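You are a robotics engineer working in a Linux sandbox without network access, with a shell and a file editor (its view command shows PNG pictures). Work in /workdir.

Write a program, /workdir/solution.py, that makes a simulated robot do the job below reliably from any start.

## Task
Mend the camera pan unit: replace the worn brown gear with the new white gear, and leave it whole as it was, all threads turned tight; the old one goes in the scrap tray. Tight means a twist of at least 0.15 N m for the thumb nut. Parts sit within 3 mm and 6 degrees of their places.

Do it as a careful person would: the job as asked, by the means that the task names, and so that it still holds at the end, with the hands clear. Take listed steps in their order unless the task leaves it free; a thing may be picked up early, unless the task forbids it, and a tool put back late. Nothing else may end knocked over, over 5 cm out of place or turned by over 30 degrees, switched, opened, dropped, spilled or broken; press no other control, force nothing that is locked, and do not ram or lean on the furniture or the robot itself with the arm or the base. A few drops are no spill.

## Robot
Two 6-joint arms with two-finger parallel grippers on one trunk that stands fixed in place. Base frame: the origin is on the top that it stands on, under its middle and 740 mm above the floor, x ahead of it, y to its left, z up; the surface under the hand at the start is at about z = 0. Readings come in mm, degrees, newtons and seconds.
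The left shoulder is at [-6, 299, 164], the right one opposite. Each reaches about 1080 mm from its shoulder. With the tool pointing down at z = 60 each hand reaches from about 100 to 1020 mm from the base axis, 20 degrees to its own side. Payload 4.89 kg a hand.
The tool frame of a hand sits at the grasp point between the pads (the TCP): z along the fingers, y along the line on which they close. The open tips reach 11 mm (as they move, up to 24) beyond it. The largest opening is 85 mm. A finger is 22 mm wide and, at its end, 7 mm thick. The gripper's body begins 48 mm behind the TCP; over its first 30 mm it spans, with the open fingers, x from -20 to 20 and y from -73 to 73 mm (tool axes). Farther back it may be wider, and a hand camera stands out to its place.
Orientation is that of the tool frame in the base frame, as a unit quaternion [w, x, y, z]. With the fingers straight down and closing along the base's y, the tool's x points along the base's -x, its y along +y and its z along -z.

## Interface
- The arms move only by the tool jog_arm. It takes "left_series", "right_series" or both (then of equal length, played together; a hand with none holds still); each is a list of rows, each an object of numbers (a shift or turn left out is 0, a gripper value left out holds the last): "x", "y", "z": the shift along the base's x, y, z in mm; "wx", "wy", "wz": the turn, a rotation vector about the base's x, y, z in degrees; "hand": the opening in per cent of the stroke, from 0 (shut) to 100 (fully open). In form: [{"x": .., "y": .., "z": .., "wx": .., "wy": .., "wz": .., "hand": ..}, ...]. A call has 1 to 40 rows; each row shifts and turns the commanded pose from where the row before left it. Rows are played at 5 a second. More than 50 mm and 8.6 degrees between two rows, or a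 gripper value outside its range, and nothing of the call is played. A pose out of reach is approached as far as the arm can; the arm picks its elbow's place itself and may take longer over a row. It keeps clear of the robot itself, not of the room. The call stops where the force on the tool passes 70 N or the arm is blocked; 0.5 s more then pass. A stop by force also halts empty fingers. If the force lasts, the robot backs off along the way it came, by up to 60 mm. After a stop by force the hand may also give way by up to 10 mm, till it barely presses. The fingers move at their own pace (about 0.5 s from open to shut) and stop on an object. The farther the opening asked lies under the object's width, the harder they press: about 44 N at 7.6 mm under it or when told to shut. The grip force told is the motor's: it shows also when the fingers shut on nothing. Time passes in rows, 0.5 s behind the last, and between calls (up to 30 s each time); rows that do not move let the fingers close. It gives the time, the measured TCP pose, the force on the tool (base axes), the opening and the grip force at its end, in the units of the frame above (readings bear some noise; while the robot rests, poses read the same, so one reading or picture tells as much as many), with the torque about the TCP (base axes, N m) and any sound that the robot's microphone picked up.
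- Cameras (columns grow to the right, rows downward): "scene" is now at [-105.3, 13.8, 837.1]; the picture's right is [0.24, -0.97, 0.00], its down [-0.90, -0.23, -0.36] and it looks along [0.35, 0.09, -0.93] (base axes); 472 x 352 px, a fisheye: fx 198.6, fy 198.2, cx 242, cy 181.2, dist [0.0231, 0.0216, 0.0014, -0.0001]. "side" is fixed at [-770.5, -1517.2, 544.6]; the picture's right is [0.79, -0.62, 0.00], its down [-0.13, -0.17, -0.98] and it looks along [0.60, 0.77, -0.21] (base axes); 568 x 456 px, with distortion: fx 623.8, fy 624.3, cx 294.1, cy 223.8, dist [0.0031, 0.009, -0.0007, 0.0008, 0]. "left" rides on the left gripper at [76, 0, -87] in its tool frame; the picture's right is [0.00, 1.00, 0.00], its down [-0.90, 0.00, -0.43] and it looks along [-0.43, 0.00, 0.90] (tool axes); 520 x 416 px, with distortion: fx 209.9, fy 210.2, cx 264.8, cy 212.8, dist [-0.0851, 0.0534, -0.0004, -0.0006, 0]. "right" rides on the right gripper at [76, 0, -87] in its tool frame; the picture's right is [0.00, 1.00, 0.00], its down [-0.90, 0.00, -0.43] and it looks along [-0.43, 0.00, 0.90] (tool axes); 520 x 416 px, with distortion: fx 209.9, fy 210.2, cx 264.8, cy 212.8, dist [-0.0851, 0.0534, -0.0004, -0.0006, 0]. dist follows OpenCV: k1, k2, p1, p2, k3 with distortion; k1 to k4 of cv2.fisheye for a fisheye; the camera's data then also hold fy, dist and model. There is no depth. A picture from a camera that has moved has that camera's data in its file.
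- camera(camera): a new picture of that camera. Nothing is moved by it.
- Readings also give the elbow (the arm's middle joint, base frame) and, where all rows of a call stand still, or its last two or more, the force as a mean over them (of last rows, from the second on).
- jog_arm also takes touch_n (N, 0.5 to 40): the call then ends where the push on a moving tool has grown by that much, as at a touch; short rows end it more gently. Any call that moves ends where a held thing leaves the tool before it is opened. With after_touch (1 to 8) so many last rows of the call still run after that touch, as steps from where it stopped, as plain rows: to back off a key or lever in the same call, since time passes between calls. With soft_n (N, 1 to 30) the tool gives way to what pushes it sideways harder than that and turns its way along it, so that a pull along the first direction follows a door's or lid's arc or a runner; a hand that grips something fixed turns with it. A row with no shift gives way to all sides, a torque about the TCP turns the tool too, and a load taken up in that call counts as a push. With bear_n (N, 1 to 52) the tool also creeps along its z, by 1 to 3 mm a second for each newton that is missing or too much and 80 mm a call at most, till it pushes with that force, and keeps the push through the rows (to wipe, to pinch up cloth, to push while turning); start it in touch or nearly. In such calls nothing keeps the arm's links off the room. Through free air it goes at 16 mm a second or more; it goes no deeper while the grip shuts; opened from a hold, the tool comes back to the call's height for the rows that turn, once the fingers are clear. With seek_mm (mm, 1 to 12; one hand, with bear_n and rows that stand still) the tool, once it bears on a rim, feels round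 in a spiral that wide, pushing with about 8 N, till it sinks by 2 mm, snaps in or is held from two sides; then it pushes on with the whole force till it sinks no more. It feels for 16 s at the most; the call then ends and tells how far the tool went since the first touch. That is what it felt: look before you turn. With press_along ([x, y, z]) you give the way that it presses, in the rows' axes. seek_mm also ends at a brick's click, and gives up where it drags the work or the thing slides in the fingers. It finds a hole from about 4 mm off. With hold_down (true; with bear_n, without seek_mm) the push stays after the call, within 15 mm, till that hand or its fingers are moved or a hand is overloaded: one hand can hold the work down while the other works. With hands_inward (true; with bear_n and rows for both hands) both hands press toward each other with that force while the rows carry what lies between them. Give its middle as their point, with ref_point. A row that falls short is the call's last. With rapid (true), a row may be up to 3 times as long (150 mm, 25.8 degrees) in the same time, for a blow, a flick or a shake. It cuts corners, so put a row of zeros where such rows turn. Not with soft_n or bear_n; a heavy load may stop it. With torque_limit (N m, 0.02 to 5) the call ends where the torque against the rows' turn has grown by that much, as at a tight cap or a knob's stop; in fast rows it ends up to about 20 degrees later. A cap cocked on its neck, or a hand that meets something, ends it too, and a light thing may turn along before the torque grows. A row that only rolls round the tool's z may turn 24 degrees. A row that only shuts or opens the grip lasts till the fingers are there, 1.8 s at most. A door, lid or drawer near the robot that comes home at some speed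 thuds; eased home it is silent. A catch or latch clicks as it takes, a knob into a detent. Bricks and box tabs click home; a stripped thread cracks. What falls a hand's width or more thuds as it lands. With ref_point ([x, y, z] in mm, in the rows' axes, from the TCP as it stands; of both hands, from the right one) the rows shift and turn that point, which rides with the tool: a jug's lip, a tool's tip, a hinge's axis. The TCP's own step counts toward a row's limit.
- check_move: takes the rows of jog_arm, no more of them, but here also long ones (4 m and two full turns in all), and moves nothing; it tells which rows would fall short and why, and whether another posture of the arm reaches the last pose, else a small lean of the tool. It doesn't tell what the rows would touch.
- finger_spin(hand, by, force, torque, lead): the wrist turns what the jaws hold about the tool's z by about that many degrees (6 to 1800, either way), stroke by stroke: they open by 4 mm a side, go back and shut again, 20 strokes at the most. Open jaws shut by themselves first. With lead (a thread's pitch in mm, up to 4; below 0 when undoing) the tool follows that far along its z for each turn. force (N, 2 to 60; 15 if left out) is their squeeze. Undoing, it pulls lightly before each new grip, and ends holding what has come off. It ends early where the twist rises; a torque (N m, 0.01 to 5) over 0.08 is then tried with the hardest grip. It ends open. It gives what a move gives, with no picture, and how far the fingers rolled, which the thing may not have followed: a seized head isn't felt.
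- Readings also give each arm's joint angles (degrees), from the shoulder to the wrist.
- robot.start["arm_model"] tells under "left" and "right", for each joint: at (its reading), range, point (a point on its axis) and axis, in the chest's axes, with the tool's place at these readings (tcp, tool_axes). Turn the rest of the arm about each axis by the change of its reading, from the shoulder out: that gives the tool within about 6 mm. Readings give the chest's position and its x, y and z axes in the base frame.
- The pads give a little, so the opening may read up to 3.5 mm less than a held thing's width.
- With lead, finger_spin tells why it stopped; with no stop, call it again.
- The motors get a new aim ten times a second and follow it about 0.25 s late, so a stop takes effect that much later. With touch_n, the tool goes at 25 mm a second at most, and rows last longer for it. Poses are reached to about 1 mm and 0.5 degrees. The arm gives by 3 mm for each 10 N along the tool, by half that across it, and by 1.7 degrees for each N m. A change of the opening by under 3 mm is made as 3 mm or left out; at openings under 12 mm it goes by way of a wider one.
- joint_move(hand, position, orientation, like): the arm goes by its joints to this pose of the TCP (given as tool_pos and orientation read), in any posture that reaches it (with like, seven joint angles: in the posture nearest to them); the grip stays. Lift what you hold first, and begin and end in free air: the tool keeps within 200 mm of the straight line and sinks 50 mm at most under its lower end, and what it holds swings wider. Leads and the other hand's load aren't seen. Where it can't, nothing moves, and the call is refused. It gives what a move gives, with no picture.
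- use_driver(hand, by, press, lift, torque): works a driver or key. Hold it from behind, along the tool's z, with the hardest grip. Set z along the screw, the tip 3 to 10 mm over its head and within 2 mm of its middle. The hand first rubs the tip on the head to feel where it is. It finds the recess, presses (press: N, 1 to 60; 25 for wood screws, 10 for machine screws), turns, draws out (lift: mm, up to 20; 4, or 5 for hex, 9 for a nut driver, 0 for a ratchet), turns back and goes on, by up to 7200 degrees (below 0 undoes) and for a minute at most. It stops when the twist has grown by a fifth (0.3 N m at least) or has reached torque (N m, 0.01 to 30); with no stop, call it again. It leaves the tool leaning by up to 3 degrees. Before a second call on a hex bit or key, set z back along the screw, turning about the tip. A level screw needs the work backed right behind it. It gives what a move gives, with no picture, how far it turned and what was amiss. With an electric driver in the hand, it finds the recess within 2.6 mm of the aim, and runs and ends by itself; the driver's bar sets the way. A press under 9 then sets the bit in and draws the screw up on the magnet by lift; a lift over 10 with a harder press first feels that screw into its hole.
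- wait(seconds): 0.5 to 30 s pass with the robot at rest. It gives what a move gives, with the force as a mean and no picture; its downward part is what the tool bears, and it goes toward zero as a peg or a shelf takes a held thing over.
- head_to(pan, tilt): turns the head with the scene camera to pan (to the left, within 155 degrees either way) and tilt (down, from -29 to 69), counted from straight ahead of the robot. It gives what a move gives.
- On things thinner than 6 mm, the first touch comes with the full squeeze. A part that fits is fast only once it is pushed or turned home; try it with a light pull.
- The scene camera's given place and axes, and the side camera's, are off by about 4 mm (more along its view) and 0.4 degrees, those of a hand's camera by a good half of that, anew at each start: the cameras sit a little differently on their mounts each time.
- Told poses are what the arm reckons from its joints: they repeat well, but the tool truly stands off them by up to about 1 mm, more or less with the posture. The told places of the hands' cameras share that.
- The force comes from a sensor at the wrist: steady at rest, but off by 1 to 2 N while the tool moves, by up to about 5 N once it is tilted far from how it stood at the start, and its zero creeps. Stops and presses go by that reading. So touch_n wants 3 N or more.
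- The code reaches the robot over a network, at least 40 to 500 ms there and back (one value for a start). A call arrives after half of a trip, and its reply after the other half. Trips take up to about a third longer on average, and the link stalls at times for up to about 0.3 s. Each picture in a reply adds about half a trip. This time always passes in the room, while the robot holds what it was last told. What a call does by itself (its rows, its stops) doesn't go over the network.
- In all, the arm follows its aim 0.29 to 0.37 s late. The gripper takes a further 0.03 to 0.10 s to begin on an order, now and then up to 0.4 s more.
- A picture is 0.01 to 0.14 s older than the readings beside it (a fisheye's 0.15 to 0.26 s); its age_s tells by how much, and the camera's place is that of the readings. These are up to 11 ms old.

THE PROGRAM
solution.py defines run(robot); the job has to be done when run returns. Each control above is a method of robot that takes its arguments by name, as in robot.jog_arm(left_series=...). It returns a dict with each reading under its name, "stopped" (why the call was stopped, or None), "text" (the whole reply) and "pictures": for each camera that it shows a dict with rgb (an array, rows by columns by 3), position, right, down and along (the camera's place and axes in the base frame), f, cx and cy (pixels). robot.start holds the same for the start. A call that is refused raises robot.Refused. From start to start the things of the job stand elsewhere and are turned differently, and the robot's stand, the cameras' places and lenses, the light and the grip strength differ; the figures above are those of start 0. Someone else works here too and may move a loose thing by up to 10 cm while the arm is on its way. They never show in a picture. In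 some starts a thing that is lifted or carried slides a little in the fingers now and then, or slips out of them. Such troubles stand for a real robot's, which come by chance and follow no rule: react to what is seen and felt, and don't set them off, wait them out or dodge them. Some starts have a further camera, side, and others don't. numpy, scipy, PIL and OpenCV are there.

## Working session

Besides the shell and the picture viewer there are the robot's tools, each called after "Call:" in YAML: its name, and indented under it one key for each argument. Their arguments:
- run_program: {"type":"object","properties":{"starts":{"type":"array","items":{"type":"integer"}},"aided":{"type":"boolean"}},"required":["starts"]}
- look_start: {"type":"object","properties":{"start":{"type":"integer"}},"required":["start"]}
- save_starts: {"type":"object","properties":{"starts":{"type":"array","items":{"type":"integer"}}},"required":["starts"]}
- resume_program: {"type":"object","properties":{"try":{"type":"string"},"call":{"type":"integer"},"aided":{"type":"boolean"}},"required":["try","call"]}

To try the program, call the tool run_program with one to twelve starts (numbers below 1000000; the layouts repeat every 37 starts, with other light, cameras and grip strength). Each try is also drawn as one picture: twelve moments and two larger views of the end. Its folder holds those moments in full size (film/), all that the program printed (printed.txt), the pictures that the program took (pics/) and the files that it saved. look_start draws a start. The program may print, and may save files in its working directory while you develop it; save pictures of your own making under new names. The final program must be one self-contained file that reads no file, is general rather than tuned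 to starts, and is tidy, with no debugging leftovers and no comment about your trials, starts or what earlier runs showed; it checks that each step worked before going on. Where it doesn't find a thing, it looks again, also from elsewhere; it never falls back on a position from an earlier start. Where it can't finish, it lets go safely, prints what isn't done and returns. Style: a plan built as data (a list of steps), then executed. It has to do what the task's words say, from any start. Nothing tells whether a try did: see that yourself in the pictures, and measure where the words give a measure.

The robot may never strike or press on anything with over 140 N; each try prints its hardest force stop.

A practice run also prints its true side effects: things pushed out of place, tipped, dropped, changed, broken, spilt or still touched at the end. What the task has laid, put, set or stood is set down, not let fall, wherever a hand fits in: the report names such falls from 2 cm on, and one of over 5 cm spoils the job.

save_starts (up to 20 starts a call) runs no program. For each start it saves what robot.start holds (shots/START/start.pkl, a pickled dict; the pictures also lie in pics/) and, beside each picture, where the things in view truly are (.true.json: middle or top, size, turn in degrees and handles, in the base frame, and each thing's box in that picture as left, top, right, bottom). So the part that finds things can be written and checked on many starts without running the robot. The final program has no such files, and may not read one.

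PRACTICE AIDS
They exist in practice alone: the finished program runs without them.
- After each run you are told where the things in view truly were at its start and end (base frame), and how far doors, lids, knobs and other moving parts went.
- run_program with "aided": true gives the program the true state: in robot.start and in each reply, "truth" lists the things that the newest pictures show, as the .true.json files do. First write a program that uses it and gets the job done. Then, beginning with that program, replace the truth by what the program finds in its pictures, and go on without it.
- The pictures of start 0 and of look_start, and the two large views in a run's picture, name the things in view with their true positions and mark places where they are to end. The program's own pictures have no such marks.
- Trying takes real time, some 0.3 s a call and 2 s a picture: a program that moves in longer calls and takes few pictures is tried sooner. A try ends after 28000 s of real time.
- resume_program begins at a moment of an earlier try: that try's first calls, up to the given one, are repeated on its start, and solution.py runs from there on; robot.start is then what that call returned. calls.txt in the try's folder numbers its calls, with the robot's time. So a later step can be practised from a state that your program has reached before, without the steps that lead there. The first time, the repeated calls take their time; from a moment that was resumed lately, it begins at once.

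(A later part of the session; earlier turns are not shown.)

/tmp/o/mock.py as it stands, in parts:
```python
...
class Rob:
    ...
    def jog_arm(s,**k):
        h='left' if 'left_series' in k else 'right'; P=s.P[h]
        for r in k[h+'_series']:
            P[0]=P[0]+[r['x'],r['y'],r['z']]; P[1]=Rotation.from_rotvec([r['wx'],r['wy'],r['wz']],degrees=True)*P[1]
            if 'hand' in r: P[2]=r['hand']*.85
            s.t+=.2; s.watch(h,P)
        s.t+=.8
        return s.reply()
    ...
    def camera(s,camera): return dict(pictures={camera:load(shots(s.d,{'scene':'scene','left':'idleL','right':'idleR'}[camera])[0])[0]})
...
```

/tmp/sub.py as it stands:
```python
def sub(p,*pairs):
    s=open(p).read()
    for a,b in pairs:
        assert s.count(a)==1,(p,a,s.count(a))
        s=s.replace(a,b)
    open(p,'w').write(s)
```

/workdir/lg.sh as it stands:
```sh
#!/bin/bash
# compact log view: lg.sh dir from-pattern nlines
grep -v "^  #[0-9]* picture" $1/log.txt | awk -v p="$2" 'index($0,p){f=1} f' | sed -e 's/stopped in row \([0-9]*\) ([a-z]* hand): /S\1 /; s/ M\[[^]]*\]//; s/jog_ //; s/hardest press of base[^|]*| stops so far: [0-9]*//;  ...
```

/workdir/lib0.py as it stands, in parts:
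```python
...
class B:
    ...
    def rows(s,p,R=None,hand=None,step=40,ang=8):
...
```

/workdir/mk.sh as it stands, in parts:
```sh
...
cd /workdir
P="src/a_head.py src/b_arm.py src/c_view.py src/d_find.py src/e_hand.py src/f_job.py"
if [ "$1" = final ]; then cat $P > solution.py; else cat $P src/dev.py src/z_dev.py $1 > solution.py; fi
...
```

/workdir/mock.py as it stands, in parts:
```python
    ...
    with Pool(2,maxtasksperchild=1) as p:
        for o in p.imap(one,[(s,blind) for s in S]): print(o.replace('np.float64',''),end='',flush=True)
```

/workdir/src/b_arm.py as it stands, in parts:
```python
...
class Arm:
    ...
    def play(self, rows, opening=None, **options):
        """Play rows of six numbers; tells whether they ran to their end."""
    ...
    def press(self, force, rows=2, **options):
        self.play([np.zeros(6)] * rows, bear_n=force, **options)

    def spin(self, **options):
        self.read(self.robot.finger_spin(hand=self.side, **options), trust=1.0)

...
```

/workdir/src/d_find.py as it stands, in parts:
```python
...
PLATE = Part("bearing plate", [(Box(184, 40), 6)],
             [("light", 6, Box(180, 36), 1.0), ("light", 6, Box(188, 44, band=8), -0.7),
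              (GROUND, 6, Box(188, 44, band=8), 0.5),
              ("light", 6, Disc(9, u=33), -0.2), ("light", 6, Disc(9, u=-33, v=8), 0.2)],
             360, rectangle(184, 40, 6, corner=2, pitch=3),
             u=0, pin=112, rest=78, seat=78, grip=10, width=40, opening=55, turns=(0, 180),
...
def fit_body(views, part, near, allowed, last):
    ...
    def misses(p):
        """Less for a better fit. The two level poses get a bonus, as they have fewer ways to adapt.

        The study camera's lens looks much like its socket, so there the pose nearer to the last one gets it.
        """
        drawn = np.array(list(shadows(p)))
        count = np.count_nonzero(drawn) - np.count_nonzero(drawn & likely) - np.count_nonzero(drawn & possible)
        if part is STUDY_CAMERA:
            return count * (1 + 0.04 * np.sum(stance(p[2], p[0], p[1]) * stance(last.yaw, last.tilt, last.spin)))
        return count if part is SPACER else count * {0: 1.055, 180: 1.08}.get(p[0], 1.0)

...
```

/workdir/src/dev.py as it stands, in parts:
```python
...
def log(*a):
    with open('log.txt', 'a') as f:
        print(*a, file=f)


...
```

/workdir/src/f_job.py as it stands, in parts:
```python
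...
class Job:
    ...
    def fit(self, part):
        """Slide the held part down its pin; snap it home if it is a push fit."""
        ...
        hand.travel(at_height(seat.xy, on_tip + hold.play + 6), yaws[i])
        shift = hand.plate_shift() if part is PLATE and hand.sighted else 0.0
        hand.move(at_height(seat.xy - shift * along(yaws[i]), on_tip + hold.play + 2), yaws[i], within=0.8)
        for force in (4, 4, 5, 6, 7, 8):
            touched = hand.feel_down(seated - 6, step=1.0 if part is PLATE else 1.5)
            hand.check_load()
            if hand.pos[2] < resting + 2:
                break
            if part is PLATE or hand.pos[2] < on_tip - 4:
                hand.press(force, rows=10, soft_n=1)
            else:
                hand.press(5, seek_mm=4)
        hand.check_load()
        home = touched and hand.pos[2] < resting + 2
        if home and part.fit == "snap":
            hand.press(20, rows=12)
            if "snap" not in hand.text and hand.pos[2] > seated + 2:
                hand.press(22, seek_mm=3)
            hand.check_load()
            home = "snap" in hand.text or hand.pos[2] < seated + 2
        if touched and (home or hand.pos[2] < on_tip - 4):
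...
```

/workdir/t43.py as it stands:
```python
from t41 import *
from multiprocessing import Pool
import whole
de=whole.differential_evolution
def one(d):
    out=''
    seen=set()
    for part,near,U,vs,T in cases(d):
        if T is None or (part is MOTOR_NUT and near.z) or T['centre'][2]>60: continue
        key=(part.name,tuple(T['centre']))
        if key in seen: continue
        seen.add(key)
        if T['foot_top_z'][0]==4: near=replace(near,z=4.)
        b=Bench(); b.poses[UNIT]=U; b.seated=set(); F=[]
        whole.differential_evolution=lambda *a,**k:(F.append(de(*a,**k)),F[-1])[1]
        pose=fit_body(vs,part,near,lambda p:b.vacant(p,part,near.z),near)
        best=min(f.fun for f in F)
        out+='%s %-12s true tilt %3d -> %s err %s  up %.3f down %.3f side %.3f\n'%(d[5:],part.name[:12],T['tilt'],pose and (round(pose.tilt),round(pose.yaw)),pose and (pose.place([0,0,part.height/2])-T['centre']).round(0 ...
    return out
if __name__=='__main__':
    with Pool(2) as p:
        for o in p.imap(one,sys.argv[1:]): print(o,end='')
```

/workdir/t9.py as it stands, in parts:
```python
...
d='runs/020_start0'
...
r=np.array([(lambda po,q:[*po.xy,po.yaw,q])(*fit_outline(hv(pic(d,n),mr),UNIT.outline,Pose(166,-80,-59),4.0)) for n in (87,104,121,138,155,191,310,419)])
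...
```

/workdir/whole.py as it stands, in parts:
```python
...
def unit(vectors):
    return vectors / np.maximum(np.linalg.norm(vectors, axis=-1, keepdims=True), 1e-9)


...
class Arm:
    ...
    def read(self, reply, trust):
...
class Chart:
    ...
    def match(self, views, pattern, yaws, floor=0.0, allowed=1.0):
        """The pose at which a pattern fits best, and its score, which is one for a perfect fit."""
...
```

```bash
cd /workdir; ./lg.sh runs/048_start239 "== put_on blue gear" 75 185 | grep -v -E "match|outline"
```

```text
== put_on blue gear
  #203 703s l [231.1, -147.1, 174.7] yaw -50.8 F[0.0, -0.3, 0.4] w30.0  
   > find pan unit (182.33 -87.38 yaw -140.87 z 0.0)
     T pan unit housing [182.0, -88.0, 48.0] -141.0 0 [0.0, 96.0]
== take blue gear
  #206 704s l [358.6, -186.3, 185.2] yaw -59.8 F[0.1, -0.2, 0.4] w30.0  
  #207 706s l [358.1, -186.3, 135.4] yaw -59.7 F[0.0, 0.0, 0.6] w30.0  
     share blue 0.12
     share red 0.00
   > find blue gear (321.12 -119.93 yaw 30.02 z 0.0)
     T blue gear [320.0, -120.0, 11.0] 30.0 0 [0.0, 22.0]
  #210 707s l [357.6, -186.2, 185.3] yaw -59.7 F[0.4, 0.2, 0.4] w30.0  
  #211 711s l [321.6, -120.6, 185.1] yaw 30.1 F[0.1, -0.1, 0.4] w30.0  
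  #212 719s l [322.2, -120.7, 31.3] yaw 30.1 F[0.4, -0.4, 0.6] w30.0 {'touch_n': 5.0} 
  #213 720s l [321.1, -119.5, 31.2] yaw 30.1 F[0.4, -0.1, 0.7] w30.0 {'touch_n': 5.0} 
   > straddle blue gear (0.0, 31.5, 0.0, True, 0.0)
  #214 721s l [321.1, -119.6, 31.4] yaw 30.1 F[0.6, -0.5, 1.1] w12.5  
  #215 723s l [320.9, -119.6, 184.7] yaw 30.1 F[0.2, 0.1, 0.0] w12.5  
== fit blue gear
  #217 724s l [199.9, -99.8, 184.6] yaw 20.7 F[0.1, 0.2, 0.6] w12.5  
  #218 730s l [180.2, -88.8, 184.9] yaw -140.8 F[0.4, 0.2, 0.0] w12.5  
  #219 731s l [180.1, -89.3, 135.5] yaw -140.7 F[0.5, -0.5, 0.4] w12.5  
  #220 732s l [180.1, -89.1, 131.2] yaw -140.7 F[0.7, -0.3, 0.8] w12.5  
  #221 733s l [181.0, -88.7, 131.4] yaw -141.2 F[0.1, -0.2, 0.4] w12.5  
  #222 736s l [180.3, -88.9, 113.3] yaw -141.2 F[-0.3, -0.4, 0.8] w12.5 {'touch_n': 3.5} S15 TOUCH
  #223 742s l [179.2, -89.7, 98.1] yaw -141.1 F[-0.4, 0.0, 1.3] w12.5 {'bear_n': 5, 'seek_mm': 4} the left tool went since the first touch: [-1.3, -0.8, -14.9] | S2 it sank and bears ag
  #224 744s l [179.2, -89.8, 98.1] yaw -141.1 F[0.2, 0.1, 1.2] w12.5 {'touch_n': 3.5} S3 TOUCH
  #225 746s l [179.2, -89.9, 98.0] yaw -141.1 F[0.0, 0.3, 3.3] w12.5 {'bear_n': 4, 'soft_n': 1} 
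  #226 748s l [179.1, -89.9, 97.8] yaw -141.1 F[0.4, -0.1, 0.9] w12.5 {'touch_n': 3.5} S3 TOUCH
  #227 750s l [179.0, -89.8, 97.7] yaw -141.1 F[-0.8, -1.4, 5.4] w12.5 {'bear_n': 5, 'soft_n': 1} 
  #228 752s l [179.1, -89.9, 97.8] yaw -141.1 F[0.6, -0.2, 1.2] w12.5 {'touch_n': 3.5} S3 TOUCH
  #229 754s l [179.0, -90.0, 97.5] yaw -141.1 F[-0.7, 1.2, 5.8] w12.5 {'bear_n': 6, 'soft_n': 1} 
  #230 755s l [179.0, -89.8, 97.6] yaw -141.1 F[0.0, 0.1, 1.3] w12.5 {'touch_n': 3.5} S3 TOUCH
  #231 758s l [178.8, -90.0, 97.2] yaw -141.1 F[-0.1, 2.1, 8.1] w12.5 {'bear_n': 7, 'soft_n': 1} 
  #232 759s l [178.8, -90.0, 97.3] yaw -141.1 F[0.6, 0.1, 1.5] w12.5 {'touch_n': 3.5} S3 TOUCH
  #233 762s l [178.7, -89.9, 97.2] yaw -141.1 F[-1.0, -0.8, 7.7] w12.5 {'bear_n': 8, 'soft_n': 1} 
  #234 764s l [178.7, -89.9, 97.2] yaw -141.1 F[0.1, 0.1, 0.7] w30.5  
  !! fit blue gear Trouble('the blue gear does not go down its pin')
  !! put_on blue gear Trouble('the blue gear does not go down its pin')
== recover 
  #235 765s l [178.8, -89.9, 97.2] yaw -141.1 F[0.1, 0.2, 0.5] w44.5  
  #236 766s l [178.4, -89.5, 182.1] yaw -141.1 F[0.3, 0.2, 0.0] w44.5  
== put_on blue gear
  #238 770s l [230.4, -145.3, 173.0] yaw -50.8 F[0.3, -0.1, 0.3] w44.5  
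  #239 771s l [230.6, -146.1, 174.4] yaw -50.9 F[0.2, -0.1, 0.5] w44.5  
   > find pan unit (182.41 -87.37 yaw -140.94 z 0.0)
     T pan unit housing [182.0, -88.0, 48.0] -141.0 0 [0.0, 96.0]
== take blue gear
  #242 772s l [230.4, -146.1, 175.0] yaw -50.9 F[0.1, -0.1, 0.4] w44.5  
   > find pan unit (182.14 -87.31 yaw -140.89 z 0.0)
     T pan unit housing [182.0, -88.0, 48.0] -141.0 0 [0.0, 96.0]
  #245 776s l [180.2, -88.7, 184.9] yaw -141.1 F[0.6, 0.0, 0.3] w30.5  
  #246 782s l [180.4, -88.9, 96.1] yaw -141.0 F[0.4, 0.3, 2.2] w30.5 {'touch_n': 5.0} S23 TOUCH
  !! straddle blue gear Trouble('the fingers met something on their way down to the blue gear')
  !! take blue gear Trouble('the fingers met something on their way down to the blue gear')
  !! put_on blue gear Trouble('the fingers met something on their way down to the blue gear')
== recover 
  #247 783s l [180.4, -88.9, 96.0] yaw -141.0 F[0.2, 0.1, 0.9] w44.5  
  #248 784s l [180.3, -88.9, 184.9] yaw -141.0 F[0.4, -0.1, 0.1] w44.5  
== put_on blue gear
  #250 788s l [133.7, -27.3, 174.0] yaw 129.1 F[0.6, 0.1, 0.5] w44.5  
   > find pan unit (182.02 -86.99 yaw -140.77 z 0.0)
     T pan unit housing [182.0, -88.0, 48.0] -141.0 0 [0.0, 96.0]
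== take blue gear
  #253 789s l [132.4, -29.0, 185.1] yaw 129.2 F[0.2, 0.2, 0.1] w44.5  
```

```bash
cd /workdir && ./lg.sh runs/048_start239 "#253" 95 175 | grep -v -E "match|outline|share" | cut -c1-165 | grep -v -E "1[3-8][0-9]\.[0-9]\] yaw|2[0-9][0-9]\.[0-9]\] yaw"; echo; for d in runs/04[78]*; do grep -c "does not go down" $d/printed.txt; done | tr '\n' ' '
```

```text
     body blue gear near (180.78 -88.64 yaw 0.00 z 44.0) -> (180.55 -88.76 yaw 0.00 z 70.3 tilt 180 spin 0) [180.6, -88.8, 59.3] unit (182.02 -86.99 yaw -140.77 z 0.
   > find blue gear (180.55 -88.76 yaw 0.00 z 70.3 tilt 180 spin 0)
     T blue gear [180.0, -89.0, 77.0] -141.0 4 [64.0, 90.0]
  #269 815s l [180.1, -89.2, 75.0] yaw 20.3 F[0.7, 0.5, 0.8] w60.5 {'touch_n': 5.0} 
  #270 816s l [180.9, -89.0, 74.2] yaw 19.8 F[0.5, 0.0, 0.5] w60.5 {'touch_n': 5.0} 
   > straddle blue gear (20.0, 25.5, 68.0, np.True_, 0.0)
  #271 818s l [180.7, -88.9, 74.1] yaw 19.8 F[0.2, 0.1, 0.6] w43.2  
  #272 820s l [180.5, -88.9, 112.3] yaw 19.8 F[0.4, 0.3, 0.0] w43.2  
  #278 830s l [359.8, 240.0, 54.8] yaw 80.4 F[0.4, 0.9, 1.3] w43.2  
  #279 834s l [360.2, 240.1, 22.6] yaw 80.2 F[0.1, 0.5, 2.0] w43.2 {'touch_n': 3.5} S18 TOUCH
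  #280 835s l [360.2, 240.1, 22.6] yaw 80.2 F[0.3, 0.4, 1.8] w59.5  
     body blue gear near (356.53 221.77 yaw 0.00 z 0.0) -> (357.04 220.94 yaw 0.00 z 0.0) [357.0, 220.9, 11.0] unit (182.02 -86.99 yaw -140.77 z 0.0)
   > find blue gear (356.55 220.84 yaw -0.00 z 0.0)
     T blue gear [356.0, 221.0, 11.0] -82.0 0 [0.0, 22.0]
  MOVE blue gear (356.55 220.84 yaw -0.00 z 0.0) -> (394.36 270.89 yaw -0.00 z 0.0)
  #305 877s l [394.2, 270.9, 31.1] yaw -0.2 F[0.2, 0.3, 0.9] w29.5 {'touch_n': 5.0} 
   > straddle blue gear (0.0, 31.5, 0.0, True, 0.0)
  #306 878s l [394.2, 270.8, 31.0] yaw -0.2 F[0.7, 0.1, 0.6] w0.0  
  !! take blue gear Trouble('the fingers did not close on the blue gear')
  !! put_on blue gear Trouble('the fingers did not close on the blue gear')
== recover 
  #307 879s l [394.2, 270.8, 31.0] yaw -0.2 F[0.2, 0.1, 0.9] w14.0  
== put_on blue gear
   > find pan unit (182.19 -87.41 yaw -140.94 z 0.0)
     T pan unit housing [182.0, -88.0, 48.0] -141.0 0 [0.0, 96.0]
== take blue gear
     body blue gear near (357.69 219.56 yaw 0.00 z 0.0) -> (357.01 220.68 yaw 0.00 z 0.0) [357.0, 220.7, 11.0] unit (182.19 -87.41 yaw -140.94 z 0.0)

0 0 0 0 0 0 0 0 0 0 0 0 1 0 0 0 
```

```bash
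cd /workdir && cat > t63.py <<'E'
import re,sys,glob,collections,numpy as np
rest={'new white gear':46+31.5,'blue gear':54+31.5,'brass output gear':62+45,'spacer':68+25.5}
U={'new white gear':-27,'blue gear':2,'brass output gear':33,'spacer':-27}
stat=collections.Counter()
for f in sorted(sum([glob.glob(a+'/log.txt') for a in sys.argv[1:]],[])):
    L=open(f).read().split('\n'); unit=None
    for i,l in enumerate(L):
        m=re.search(r'> find pan unit \((\S+) (\S+) yaw (\S+)',l)
        if m: unit=list(map(float,m.groups()))
        m=re.match(r'== fit (.*)',l)
        if m and m[1] in rest:
            part=m[1]; rows=[]; res='ok'
            for x in L[i+1:]:
                if x.startswith('==') or x.startswith('   >'): break
                if '!! fit' in x: res=x.split('Trouble')[-1][-40:]; break
                if 'DROP' in x: res='drop'; break
                q=re.match(r"\s+#\d+ \d+s jog_? ?\w? \[(.*?)\] yaw (\S+) F\[(.*?)\].* w(\S+) (.*)",x)
                if q and '{' in q[5]:
                    p=np.array(eval(q[1])); a=np.radians(unit[2]); d=p[:2]-unit[:2]
                    u=d@[np.cos(a),np.sin(a)]-U[part]; v=d@[-np.sin(a),np.cos(a)]
                    k='seek' if 'seek' in q[5] else 'press' if 'bear' in q[5] else 'down'
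                    rows.append((k,round(u,1),round(v,1),round(p[2]-rest[part],1),round((float(q[2])-unit[2]+180)%360-180)))
            if res=='drop' or not rows: continue
            n=sum(r[0]=='press' for r in rows); s=sum(r[0]=='seek' for r in rows)
            stat[part,'seek' if s else 'direct',min(n,2),res=='ok']+=1
            if n>=2 or res!='ok': print(f[5:-8],part[:5],res[-22:],'turn',rows[0][4],' '.join('%s(%.1f %.1f %.1f)'%(r[0][0],*r[1:4]) for r in rows[:7]))
for k in sorted(stat): print(k,stat[k])
E
python3 t63.py "runs/03*" "runs/04*" | sed 's/np.float64//g'| cut -c1-230
```

```text
036_start200 brass ok turn 180 d(-0.1 0.1 13.7) p(-0.1 0.1 13.6) d(0.0 0.1 13.6) p(0.0 0.1 13.5) d(0.2 0.1 13.3) p(0.3 -0.0 13.2) d(0.7 -0.2 13.0)
038_start229 brass ok turn 0 d(0.1 0.3 12.9) p(0.2 0.4 12.7) d(0.7 0.3 12.4) p(1.1 0.2 11.5) d(2.5 0.3 10.2) p(2.7 0.2 8.3) d(2.2 0.2 7.7)
042_start0 brass  not go down its pin') turn 0 d(0.3 0.0 4.3) p(0.3 0.0 4.3) d(0.3 -0.1 4.3) p(0.1 0.1 4.3) d(0.1 0.1 4.3) p(0.2 0.1 4.3) d(0.2 0.1 4.3)
048_start239 blue   not go down its pin') turn 0 d(0.5 -0.1 27.8) d(2.0 -0.1 12.6) p(2.0 -0.0 12.5) d(2.1 -0.1 12.3) p(2.1 -0.2 12.2) d(2.1 -0.1 12.3) p(2.2 -0.1 12.0)
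('blue gear', 'direct', 0, True) 68
('blue gear', 'direct', 1, True) 1
('blue gear', 'direct', 2, False) 1
('brass output gear', 'direct', 0, True) 62
('brass output gear', 'direct', 1, True) 4
('brass output gear', 'direct', 2, False) 1
('brass output gear', 'direct', 2, True) 2
('new white gear', 'direct', 0, True) 67
('new white gear', 'direct', 1, True) 2
('spacer', 'direct', 0, True) 67
```

```bash
cd /workdir && sed -n 220,226p runs/048_start239/calls.txt; for d in 046_start239 040_start250 040_start255; do python3 - runs/$d/calls.txt <<'E'
import sys,itertools
L=[l.split() for l in open(sys.argv[1]) if l[0].isdigit()]
for k,g in itertools.groupby(L,key=lambda l:l[3]):
    g=list(g)
    if k=='jog_arm' and len(g)>=14: print(sys.argv[1],' '.join('%s:%.0f'%(l[0],float(l[1])) for l in g))
E
done; grep -n "fit brass" -A16 runs/038_start229/log.txt | cut -c1-140 | grep -E "fit|bear|touch" | head; grep -n "fit brass" -A16 runs/036_start200/log.txt | cut -c1-140 | grep -E "fit|bear|touch" | head -4
```

```text
220 731.6 s jog_arm
221 732.6 s jog_arm
222 736.3 s jog_arm
223 742.3 s jog_arm
224 743.6 s jog_arm
225 746.4 s jog_arm
226 747.6 s jog_arm
runs/046_start239/calls.txt 238:766 239:767 240:768 241:769 242:776 243:778 244:780 245:782 246:784 247:786 248:788 249:790 250:792 251:794 252:796 253:798 254:800 255:801 256:802
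runs/040_start250/calls.txt 245:751 246:752 247:753 248:754 249:760 250:763 251:764 252:767 253:768 254:771 255:772 256:775 257:776 258:779 259:780 260:783 261:785 262:786 263:787
runs/040_start255/calls.txt 274:849 275:852 276:853 277:854 278:855 279:856 280:863 281:866 282:867 283:870 284:872 285:874 286:876 287:879 288:880 289:883 290:884 291:887 292:890 293:891 294:892
363:== fit brass output gear
368-  #269 878s jog_ r [234.9, 8.2, 119.9] yaw -27.7 F[-0.1, 0.4, 0.8] M[-0.1, -0.06, 0.01] w14.0 {'touch_n': 3.5} stopped in row 29 (right 
369-  #270 881s jog_ r [235.0, 8.2, 119.7] yaw -27.7 F[0.1, 0.6, 1.1] M[-0.09, 0.0, 0.0] w14.0 {'bear_n': 4, 'soft_n': 1} 
370-  #271 883s jog_ r [235.4, 7.9, 119.4] yaw -27.7 F[0.2, -0.2, -1.0] M[-0.06, -0.08, 0.01] w14.0 {'touch_n': 3.5} stopped in row 3 (right
371-  #272 886s jog_ r [235.7, 7.6, 118.5] yaw -27.7 F[0.8, 0.8, 3.2] M[-0.05, -0.01, -0.01] w14.0 {'bear_n': 4, 'soft_n': 1} 
372-  #273 887s jog_ r [237.0, 7.0, 117.2] yaw -27.8 F[2.4, 0.2, -1.3] M[-0.05, -0.16, 0.0] w14.0 {'touch_n': 3.5} stopped in row 4 (right h
373-  #274 890s jog_ r [237.1, 6.9, 115.3] yaw -27.8 F[-0.1, 0.6, 3.3] M[-0.07, -0.03, 0.0] w14.0 {'bear_n': 5, 'soft_n': 1} 
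374-  #275 892s jog_ r [236.7, 7.1, 114.7] yaw -27.8 F[-0.2, 1.7, -2.2] M[-0.05, -0.11, 0.0] w14.0 {'touch_n': 3.5} stopped in row 3 (right 
375-  #276 895s jog_ r [236.7, 7.1, 112.5] yaw -27.7 F[0.6, 3.5, 1.4] M[0.01, -0.1, 0.01] w14.0 {'bear_n': 6, 'soft_n': 1} 
376-  #277 896s jog_ r [236.3, 7.4, 111.3] yaw -27.7 F[0.2, 1.6, -2.3] M[0.03, -0.05, 0.0] w14.0 {'touch_n': 3.5} stopped in row 3 (right ha
333:== fit brass output gear
338-  #244 740s jog_ r [191.6, 0.0, 120.7] yaw 89.0 F[-0.2, -0.5, 0.3] M[0.03, 0.0, 0.01] w13.9 {'touch_n': 3.5} stopped in row 28 (right ha
339-  #245 742s jog_ r [191.6, 0.0, 120.6] yaw 89.0 F[-0.4, -1.3, 3.0] M[0.08, -0.01, 0.02] w13.9 {'bear_n': 4, 'soft_n': 1} 
340-  #246 743s jog_ r [191.6, -0.1, 120.6] yaw 89.0 F[-0.2, -0.9, 0.6] M[0.11, -0.01, 0.02] w13.9 {'touch_n': 3.5} stopped in row 3 (right 
```

```bash
cd /workdir && cat > mkx.sh <<'E'
#!/bin/bash
cat > solution.py <<P
import numpy as np
MODE = "$1"
def run(robot):
    s = robot.start
    side = min(("left", "right"), key=lambda h: s[h + "_tool_pos"][2])
    p0 = np.array(s[side + "_tool_pos"])
    def say(tag, o):
        print(tag, (np.array(o[side + "_tool_pos"]) - p0).round(1).tolist(), o[side + "_wrist_force"], o[side + "_moment"], o[side + "_grip_width"], "S" if o["stopped"] else "")
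    def jog(tag, rows, **k):
        o = robot.jog_arm(**{side + "_series": rows}, **k); say(tag, o); return o
    say("at %s %s" % (side, p0), s)
    def down():
        o = jog("down", [dict(z=-1.5)] * 11, touch_n=3.5)
        return o[side + "_tool_pos"][2] < p0[2] - 9
    if MODE == "twist":
        for f in (3, 5):
            jog("twist", [dict(wz=4.0 * a) for a in [1, 1, 1, -1, -1, -1, -1, -1, -1, 1, 1, 1]], bear_n=f)
            if down(): break
    if MODE == "seek":
        jog("seek", [dict(z=0)] * 2, bear_n=5, seek_mm=2); down()
    if MODE == "open":
        jog("open", [dict(hand=35)]); o = jog("shut", [dict(hand=0)]); down()
        for t in robot.camera(camera=side).get("truth", []):
            if "gear" in t["name"]: print(t["name"], t["centre"], t["tilt"])
P
E
chmod +x mkx.sh; ./mkx.sh twist
```

```text
(no output)
```

Call:
resume_program:
  try: "runs/048_start239"
  call: 224
  aided: true

```text
start 239: the program ran to its end; ended at 749 s after 2 calls; force stops 0; side effects: pan second is still touched; picture: runs/049_start239/film.png
truly, at the start (base frame, mm): pan unit housing middle [182.0, -89.0, 48.0], turned -141.0 degrees; white gear middle [213.0, 152.0, 15.0], turned -117.0 degrees; blue gear middle [181.0, -90.0, 65.0], turned -141.0 degrees; brass output gear middle [157.0, -110.0, 87.0], turned -141.0 degrees; bearing plate middle [182.0, -89.0, 81.0], turned -141.0 degrees; thumb nut middle [243.0, -40.0, 92.0], turned -141.0 degrees; study camera middle [153.0, -105.0, 123.0], turned -141.0 degrees; worn brown gear middle [203.0, -72.0, 57.0], turned -141.0 degrees; pan scrap top [245.0, -386.0, 4.0], turned -58.0 degrees; pan unit leaflet middle [491.0, -83.0, 133.0], turned -97.0 degrees; scrap tray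 middle [245.0, -386.0, 9.0], turned -58.0 degrees
truly, at the end (base frame, mm): pan unit housing middle [182.0, -88.0, 48.0], turned -141.0 degrees; white gear middle [203.0, -71.0, 57.0], turned 45.0 degrees; blue gear middle [180.0, -89.0, 65.0], turned -142.0 degrees; brass output gear middle [100.0, 80.0, 25.0], turned -150.0 degrees; bearing plate middle [320.0, 80.0, 21.0], turned -120.0 degrees; thumb nut middle [293.0, 33.0, 9.0], turned 120.0 degrees; study camera middle [274.0, -180.0, 22.0], turned -90.0 degrees; worn brown gear middle [245.0, -388.0, 15.0], turned -120.0 degrees; pan scrap top [245.0, -386.0, 4.0], turned -58.0 degrees; plate rest middle [45.0, -190.0, 9.0], turned -90.0 degrees; spares tray middle [213.0, 152.0, 9.0], turned -117.0 degrees; pan unit leaflet middle [491.0, -83.0, 133.0], turned -97.0 degrees; scrap tray middle [245.0, -386.0, 9.0], turned -58.0 degrees
at left [179.3 -89.9  98. ] [0.0, 0.0, 0.0] [0.2, 0.1, 1.2] [-0.02, 0.07, 0.01] 12.5 S
twist [-0.1, 0.3, -7.5] [0.0, -0.1, 0.9] [-0.03, -0.02, 0.02] 12.5 
down [-0.1, 0.1, -12.5] [0.4, -0.1, 1.1] [0.02, 0.07, 0.01] 12.5 S
```

Call:
resume_program:
  try: "runs/046_start239"
  call: 242
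  aided: true

```text
start 239: the program ran to its end; ended at 781 s after 2 calls; force stops 0; side effects: pan output is still touched; picture: runs/050_start239/film.png
truly, at the start (base frame, mm): pan unit housing middle [182.0, -89.0, 48.0], turned -141.0 degrees; white gear middle [213.0, 152.0, 15.0], turned -117.0 degrees; blue gear middle [181.0, -90.0, 65.0], turned -141.0 degrees; brass output gear middle [157.0, -110.0, 87.0], turned -141.0 degrees; bearing plate middle [182.0, -89.0, 81.0], turned -141.0 degrees; thumb nut middle [243.0, -40.0, 92.0], turned -141.0 degrees; study camera middle [153.0, -105.0, 123.0], turned -141.0 degrees; worn brown gear middle [203.0, -72.0, 57.0], turned -141.0 degrees; pan scrap top [245.0, -386.0, 4.0], turned -58.0 degrees; pan unit leaflet middle [491.0, -83.0, 133.0], turned -97.0 degrees; scrap tray middle [245.0, -386.0, 9.0], turned -58.0 degrees
truly, at the end (base frame, mm): pan unit housing middle [182.0, -88.0, 48.0], turned -141.0 degrees; white gear middle [203.0, -71.0, 57.0], turned 43.0 degrees; blue gear middle [180.0, -89.0, 65.0], turned -136.0 degrees; brass output gear middle [156.0, -108.0, 87.0], turned -141.0 degrees; bearing plate middle [320.0, 80.0, 21.0], turned -120.0 degrees; thumb nut middle [293.0, 33.0, 9.0], turned 121.0 degrees; study camera middle [274.0, -181.0, 22.0], turned -90.0 degrees; worn brown gear middle [245.0, -388.0, 15.0], turned -121.0 degrees; pan scrap top [245.0, -386.0, 4.0], turned -58.0 degrees; plate rest middle [45.0, -190.0, 9.0], turned -90.0 degrees; spares tray middle [213.0, 152.0, 9.0], turned -117.0 degrees; scrap tray middle [245.0, -386.0, 9.0], turned -58.0 degrees; pan unit leaflet middle [491.0, -83.0, 133.0], turned -97.0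 degrees
at left [ 156.1 -108.2  120. ] [0.0, 0.0, 0.0] [0.2, 0.0, 1.0] [0.02, 0.04, 0.01] 14.0 S
twist [0.1, 0.3, -6.4] [0.8, -0.2, -0.8] [0.02, 0.12, 0.02] 14.0 
down [0.3, -0.2, -13.7] [0.5, 0.1, 0.7] [0.01, 0.06, 0.01] 14.0 S
```

Call:
resume_program:
  try: "runs/040_start250"
  call: 249
  aided: true

```text
start 250: the program ran to its end; ended at 765 s after 2 calls; force stops 0; side effects: pan output is still touched; picture: runs/051_start250/film.png
truly, at the start (base frame, mm): pan unit housing middle [185.0, 87.0, 48.0], turned -98.0 degrees; white gear middle [358.0, 255.0, 15.0], turned -94.0 degrees; blue gear middle [185.0, 85.0, 65.0], turned -98.0 degrees; bearing plate middle [185.0, 87.0, 81.0], turned -98.0 degrees; thumb nut middle [197.0, 164.0, 92.0], turned -98.0 degrees; thumb nut middle [174.0, 10.0, 92.0], turned -98.0 degrees; study camera middle [174.0, 55.0, 123.0], turned -98.0 degrees; pan scrap top [207.0, -273.0, 4.0], turned -91.0 degrees; pan unit leaflet middle [505.0, -131.0, 133.0], turned -92.0 degrees; spares tray middle [358.0, 255.0, 9.0], turned -94.0 degrees
truly, at the end (base frame, mm): pan unit housing middle [184.0, 88.0, 48.0], turned -99.0 degrees; white gear middle [188.0, 114.0, 57.0], turned 88.0 degrees; blue gear middle [184.0, 85.0, 65.0], turned -97.0 degrees; brass output gear middle [179.0, 55.0, 87.0], turned -99.0 degrees; bearing plate middle [200.0, -100.0, 21.0], turned -30.0 degrees; thumb nut middle [247.0, -127.0, 9.0], turned 0.0 degrees; thumb nut middle [153.0, -73.0, 9.0], turned 1.0 degrees; study camera middle [287.0, 80.0, 22.0], turned 90.0 degrees; worn brown gear middle [208.0, -273.0, 15.0], turned -120.0 degrees; pan scrap top [207.0, -273.0, 4.0], turned -91.0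 degrees; spares tray middle [358.0, 255.0, 9.0], turned -94.0 degrees; plate rest middle [45.0, -190.0, 9.0], turned -90.0 degrees; scrap tray middle [207.0, -273.0, 9.0], turned -91.0 degrees; pan unit leaflet middle [505.0, -131.0, 133.0], turned -92.0 degrees
at left [179.   54.8 120. ] [0.0, 0.0, 0.0] [0.0, -0.5, 0.0] [0.03, 0.05, 0.03] 14.1 S
twist [0.1, 0.2, -9.0] [-0.3, -0.2, -1.1] [-0.01, -0.04, 0.01] 14.1 
down [0.0, -0.1, -13.8] [-0.4, 0.1, 0.4] [-0.01, -0.05, 0.02] 14.1 S
```

```bash
cd /workdir && python3 - <<'E'
from sub import sub
sub('src/b_arm.py',
("""    def spin(self, **options):
""","""    def wiggle(self, force):
        \"\"\"Press while turning to and fro, so that a gear that rides on its neighbour drops into mesh.\"\"\"
        self.play([np.array([0, 0, 0, 0, 0, turn]) for turn in np.repeat([4.0, -4.0, -4.0, 4.0], 3)], bear_n=force)

    def spin(self, **options):
"""))
sub('src/f_job.py',
("""            if part is PLATE or hand.pos[2] < on_tip - 4:
                hand.press(force, rows=10, soft_n=1)
""","""            if part is PLATE or hand.pos[2] < on_tip - 4:
                if not part.period:
                    hand.wiggle(force)
                hand.press(force, rows=10, soft_n=1)
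"""))
sub('src/d_find.py',
("""        \"\"\"Less for a better fit. The two level poses get a bonus, as they have fewer ways to adapt.
""","""        \"\"\"Less for a better fit. The two level poses get a bonus if they have fewer ways to adapt than the others.
"""))
E
./mk.sh final; awk 'length>120' solution.py | wc -l; python3 t43.py runs/047_start{13,30,33} 2>&1 | sed 's/np.float64//g' | cut -c1-100; timeout 400 python3 mock.py 13 16 27 2>&1 | tail -5 | cut -c1-250
```

```text
1569 solution.py
0
047_start13 thumb nut at true tilt   0 -> (0, 0) err [-0.00  0.00  0.00]  up 1.000 down 0.930 side 0
047_start13 brass output true tilt   0 -> (0, 0) err [-0.00 -0.00  0.00]  up 1.000 down 0.249 side 0
047_start13 brass output true tilt   0 -> (0, 0) err [-0.00 -0.00  0.00]  up 1.000 down 0.244 side 0
047_start13 new white ge true tilt   0 -> (0, 0) err [ 0.00 -0.00  0.00]  up 1.000 down 0.822 side 0
047_start13 new white ge true tilt   0 -> (0, 0) err [-1.00 -0.00  0.00]  up 1.000 down 0.830 side 0
047_start13 new white ge true tilt 131 -> (135, 128) err [1.00 3.00 0.00]  up 0.839 down 0.809 side 
047_start13 new white ge true tilt 130 -> None err None  up 0.727 down 1.000 side 0.985
047_start30 brass output true tilt   0 -> (0, 0) err [1.00 0.00 0.00]  up 1.000 down 0.179 side 0.61
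047_start30 blue gear    true tilt   0 -> (0, 0) err [ 1.00 -0.00  0.00]  up 1.000 down 0.801 side 0
047_start30 blue gear    true tilt   0 -> (0, 0) err [ 1.00 -1.00  0.00]  up 1.000 down 0.738 side 0
047_start30 brass output true tilt 112 -> (114, 359) err [ 1.00 -1.00  1.00]  up 0.560 down 0.114 si
047_start30 brass output true tilt   0 -> (0, 0) err [-0.00 -0.00  0.00]  up 1.000 down 0.235 side 0
047_start30 thumb nut at true tilt 180 -> (180, 0) err [ 0.00 -0.00  0.00]  up 0.958 down 1.000 side
047_start30 thumb nut at true tilt  60 -> (65, 220) err [ 0.00 -0.00 -0.00]  up 0.718 down 0.743 sid
047_start30 thumb nut at true tilt   0 -> (0, 0) err [1.00 1.00 0.00]  up 1.000 down 0.917 side 0.99
047_start30 thumb nut at true tilt   0 -> (0, 0) err [ 1.00 -0.00  0.00]  up 1.000 down 0.928 side 0
047_start33 thumb nut at true tilt  90 -> (95, 264) err [-0.00  0.00  1.00]  up 0.951 down 0.969 sid
047_start33 thumb nut at true tilt   0 -> (0, 0) err [ 0.00 -0.00  0.00]  up 1.000 down 0.864 side 0
047_start33 blue gear    true tilt   0 -> (0, 0) err [0.00 0.00 0.00]  up 1.000 down 0.784 side 0.77
047_start33 worn brown g true tilt 180 -> (180, 0) err [ 1.00 -0.00  0.00]  up 0.828 down 1.000 side
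047_start33 worn brown g true tilt 131 -> (131, 134) err [-0.00  0.00 -0.00]  up 0.778 down 0.755 si
047_start33 worn brown g true tilt   0 -> (0, 0) err [1.00 0.00 0.00]  up 1.000 down 0.762 side 0.76
047_start33 brass output true tilt   0 -> (0, 0) err [0.00 0.00 0.00]  up 1.000 down 0.294 side 0.65
047_start33 spacer       true tilt   0 -> (0, 0) err [ 0.00 -1.00  0.00]  up 1.000 down 0.898 side 0
13 -lllllllllrlllllllll-  514s cal7 plate z18 d314 cam 96 cal7 {'room': ((6.5), [200.0, -64.0, 175.0], 'take off the study camera')}
16 -llllllllrllllllllll-  507s cal7 plate z18 d205 cam 102 cal7 {'room': ((7.5), [248.0, -24.0, 172.0], 'take off the study camera')}
27 -llllllllrrlllllllll-  559s cal6 plate z18 d200 cam 92 cal7 {'room': ((1.5), [100.0, 40.0, 24.0], 'scrap the worn brown gear')}
      scrap the worn brown gear: the left hand has no room or reach
```

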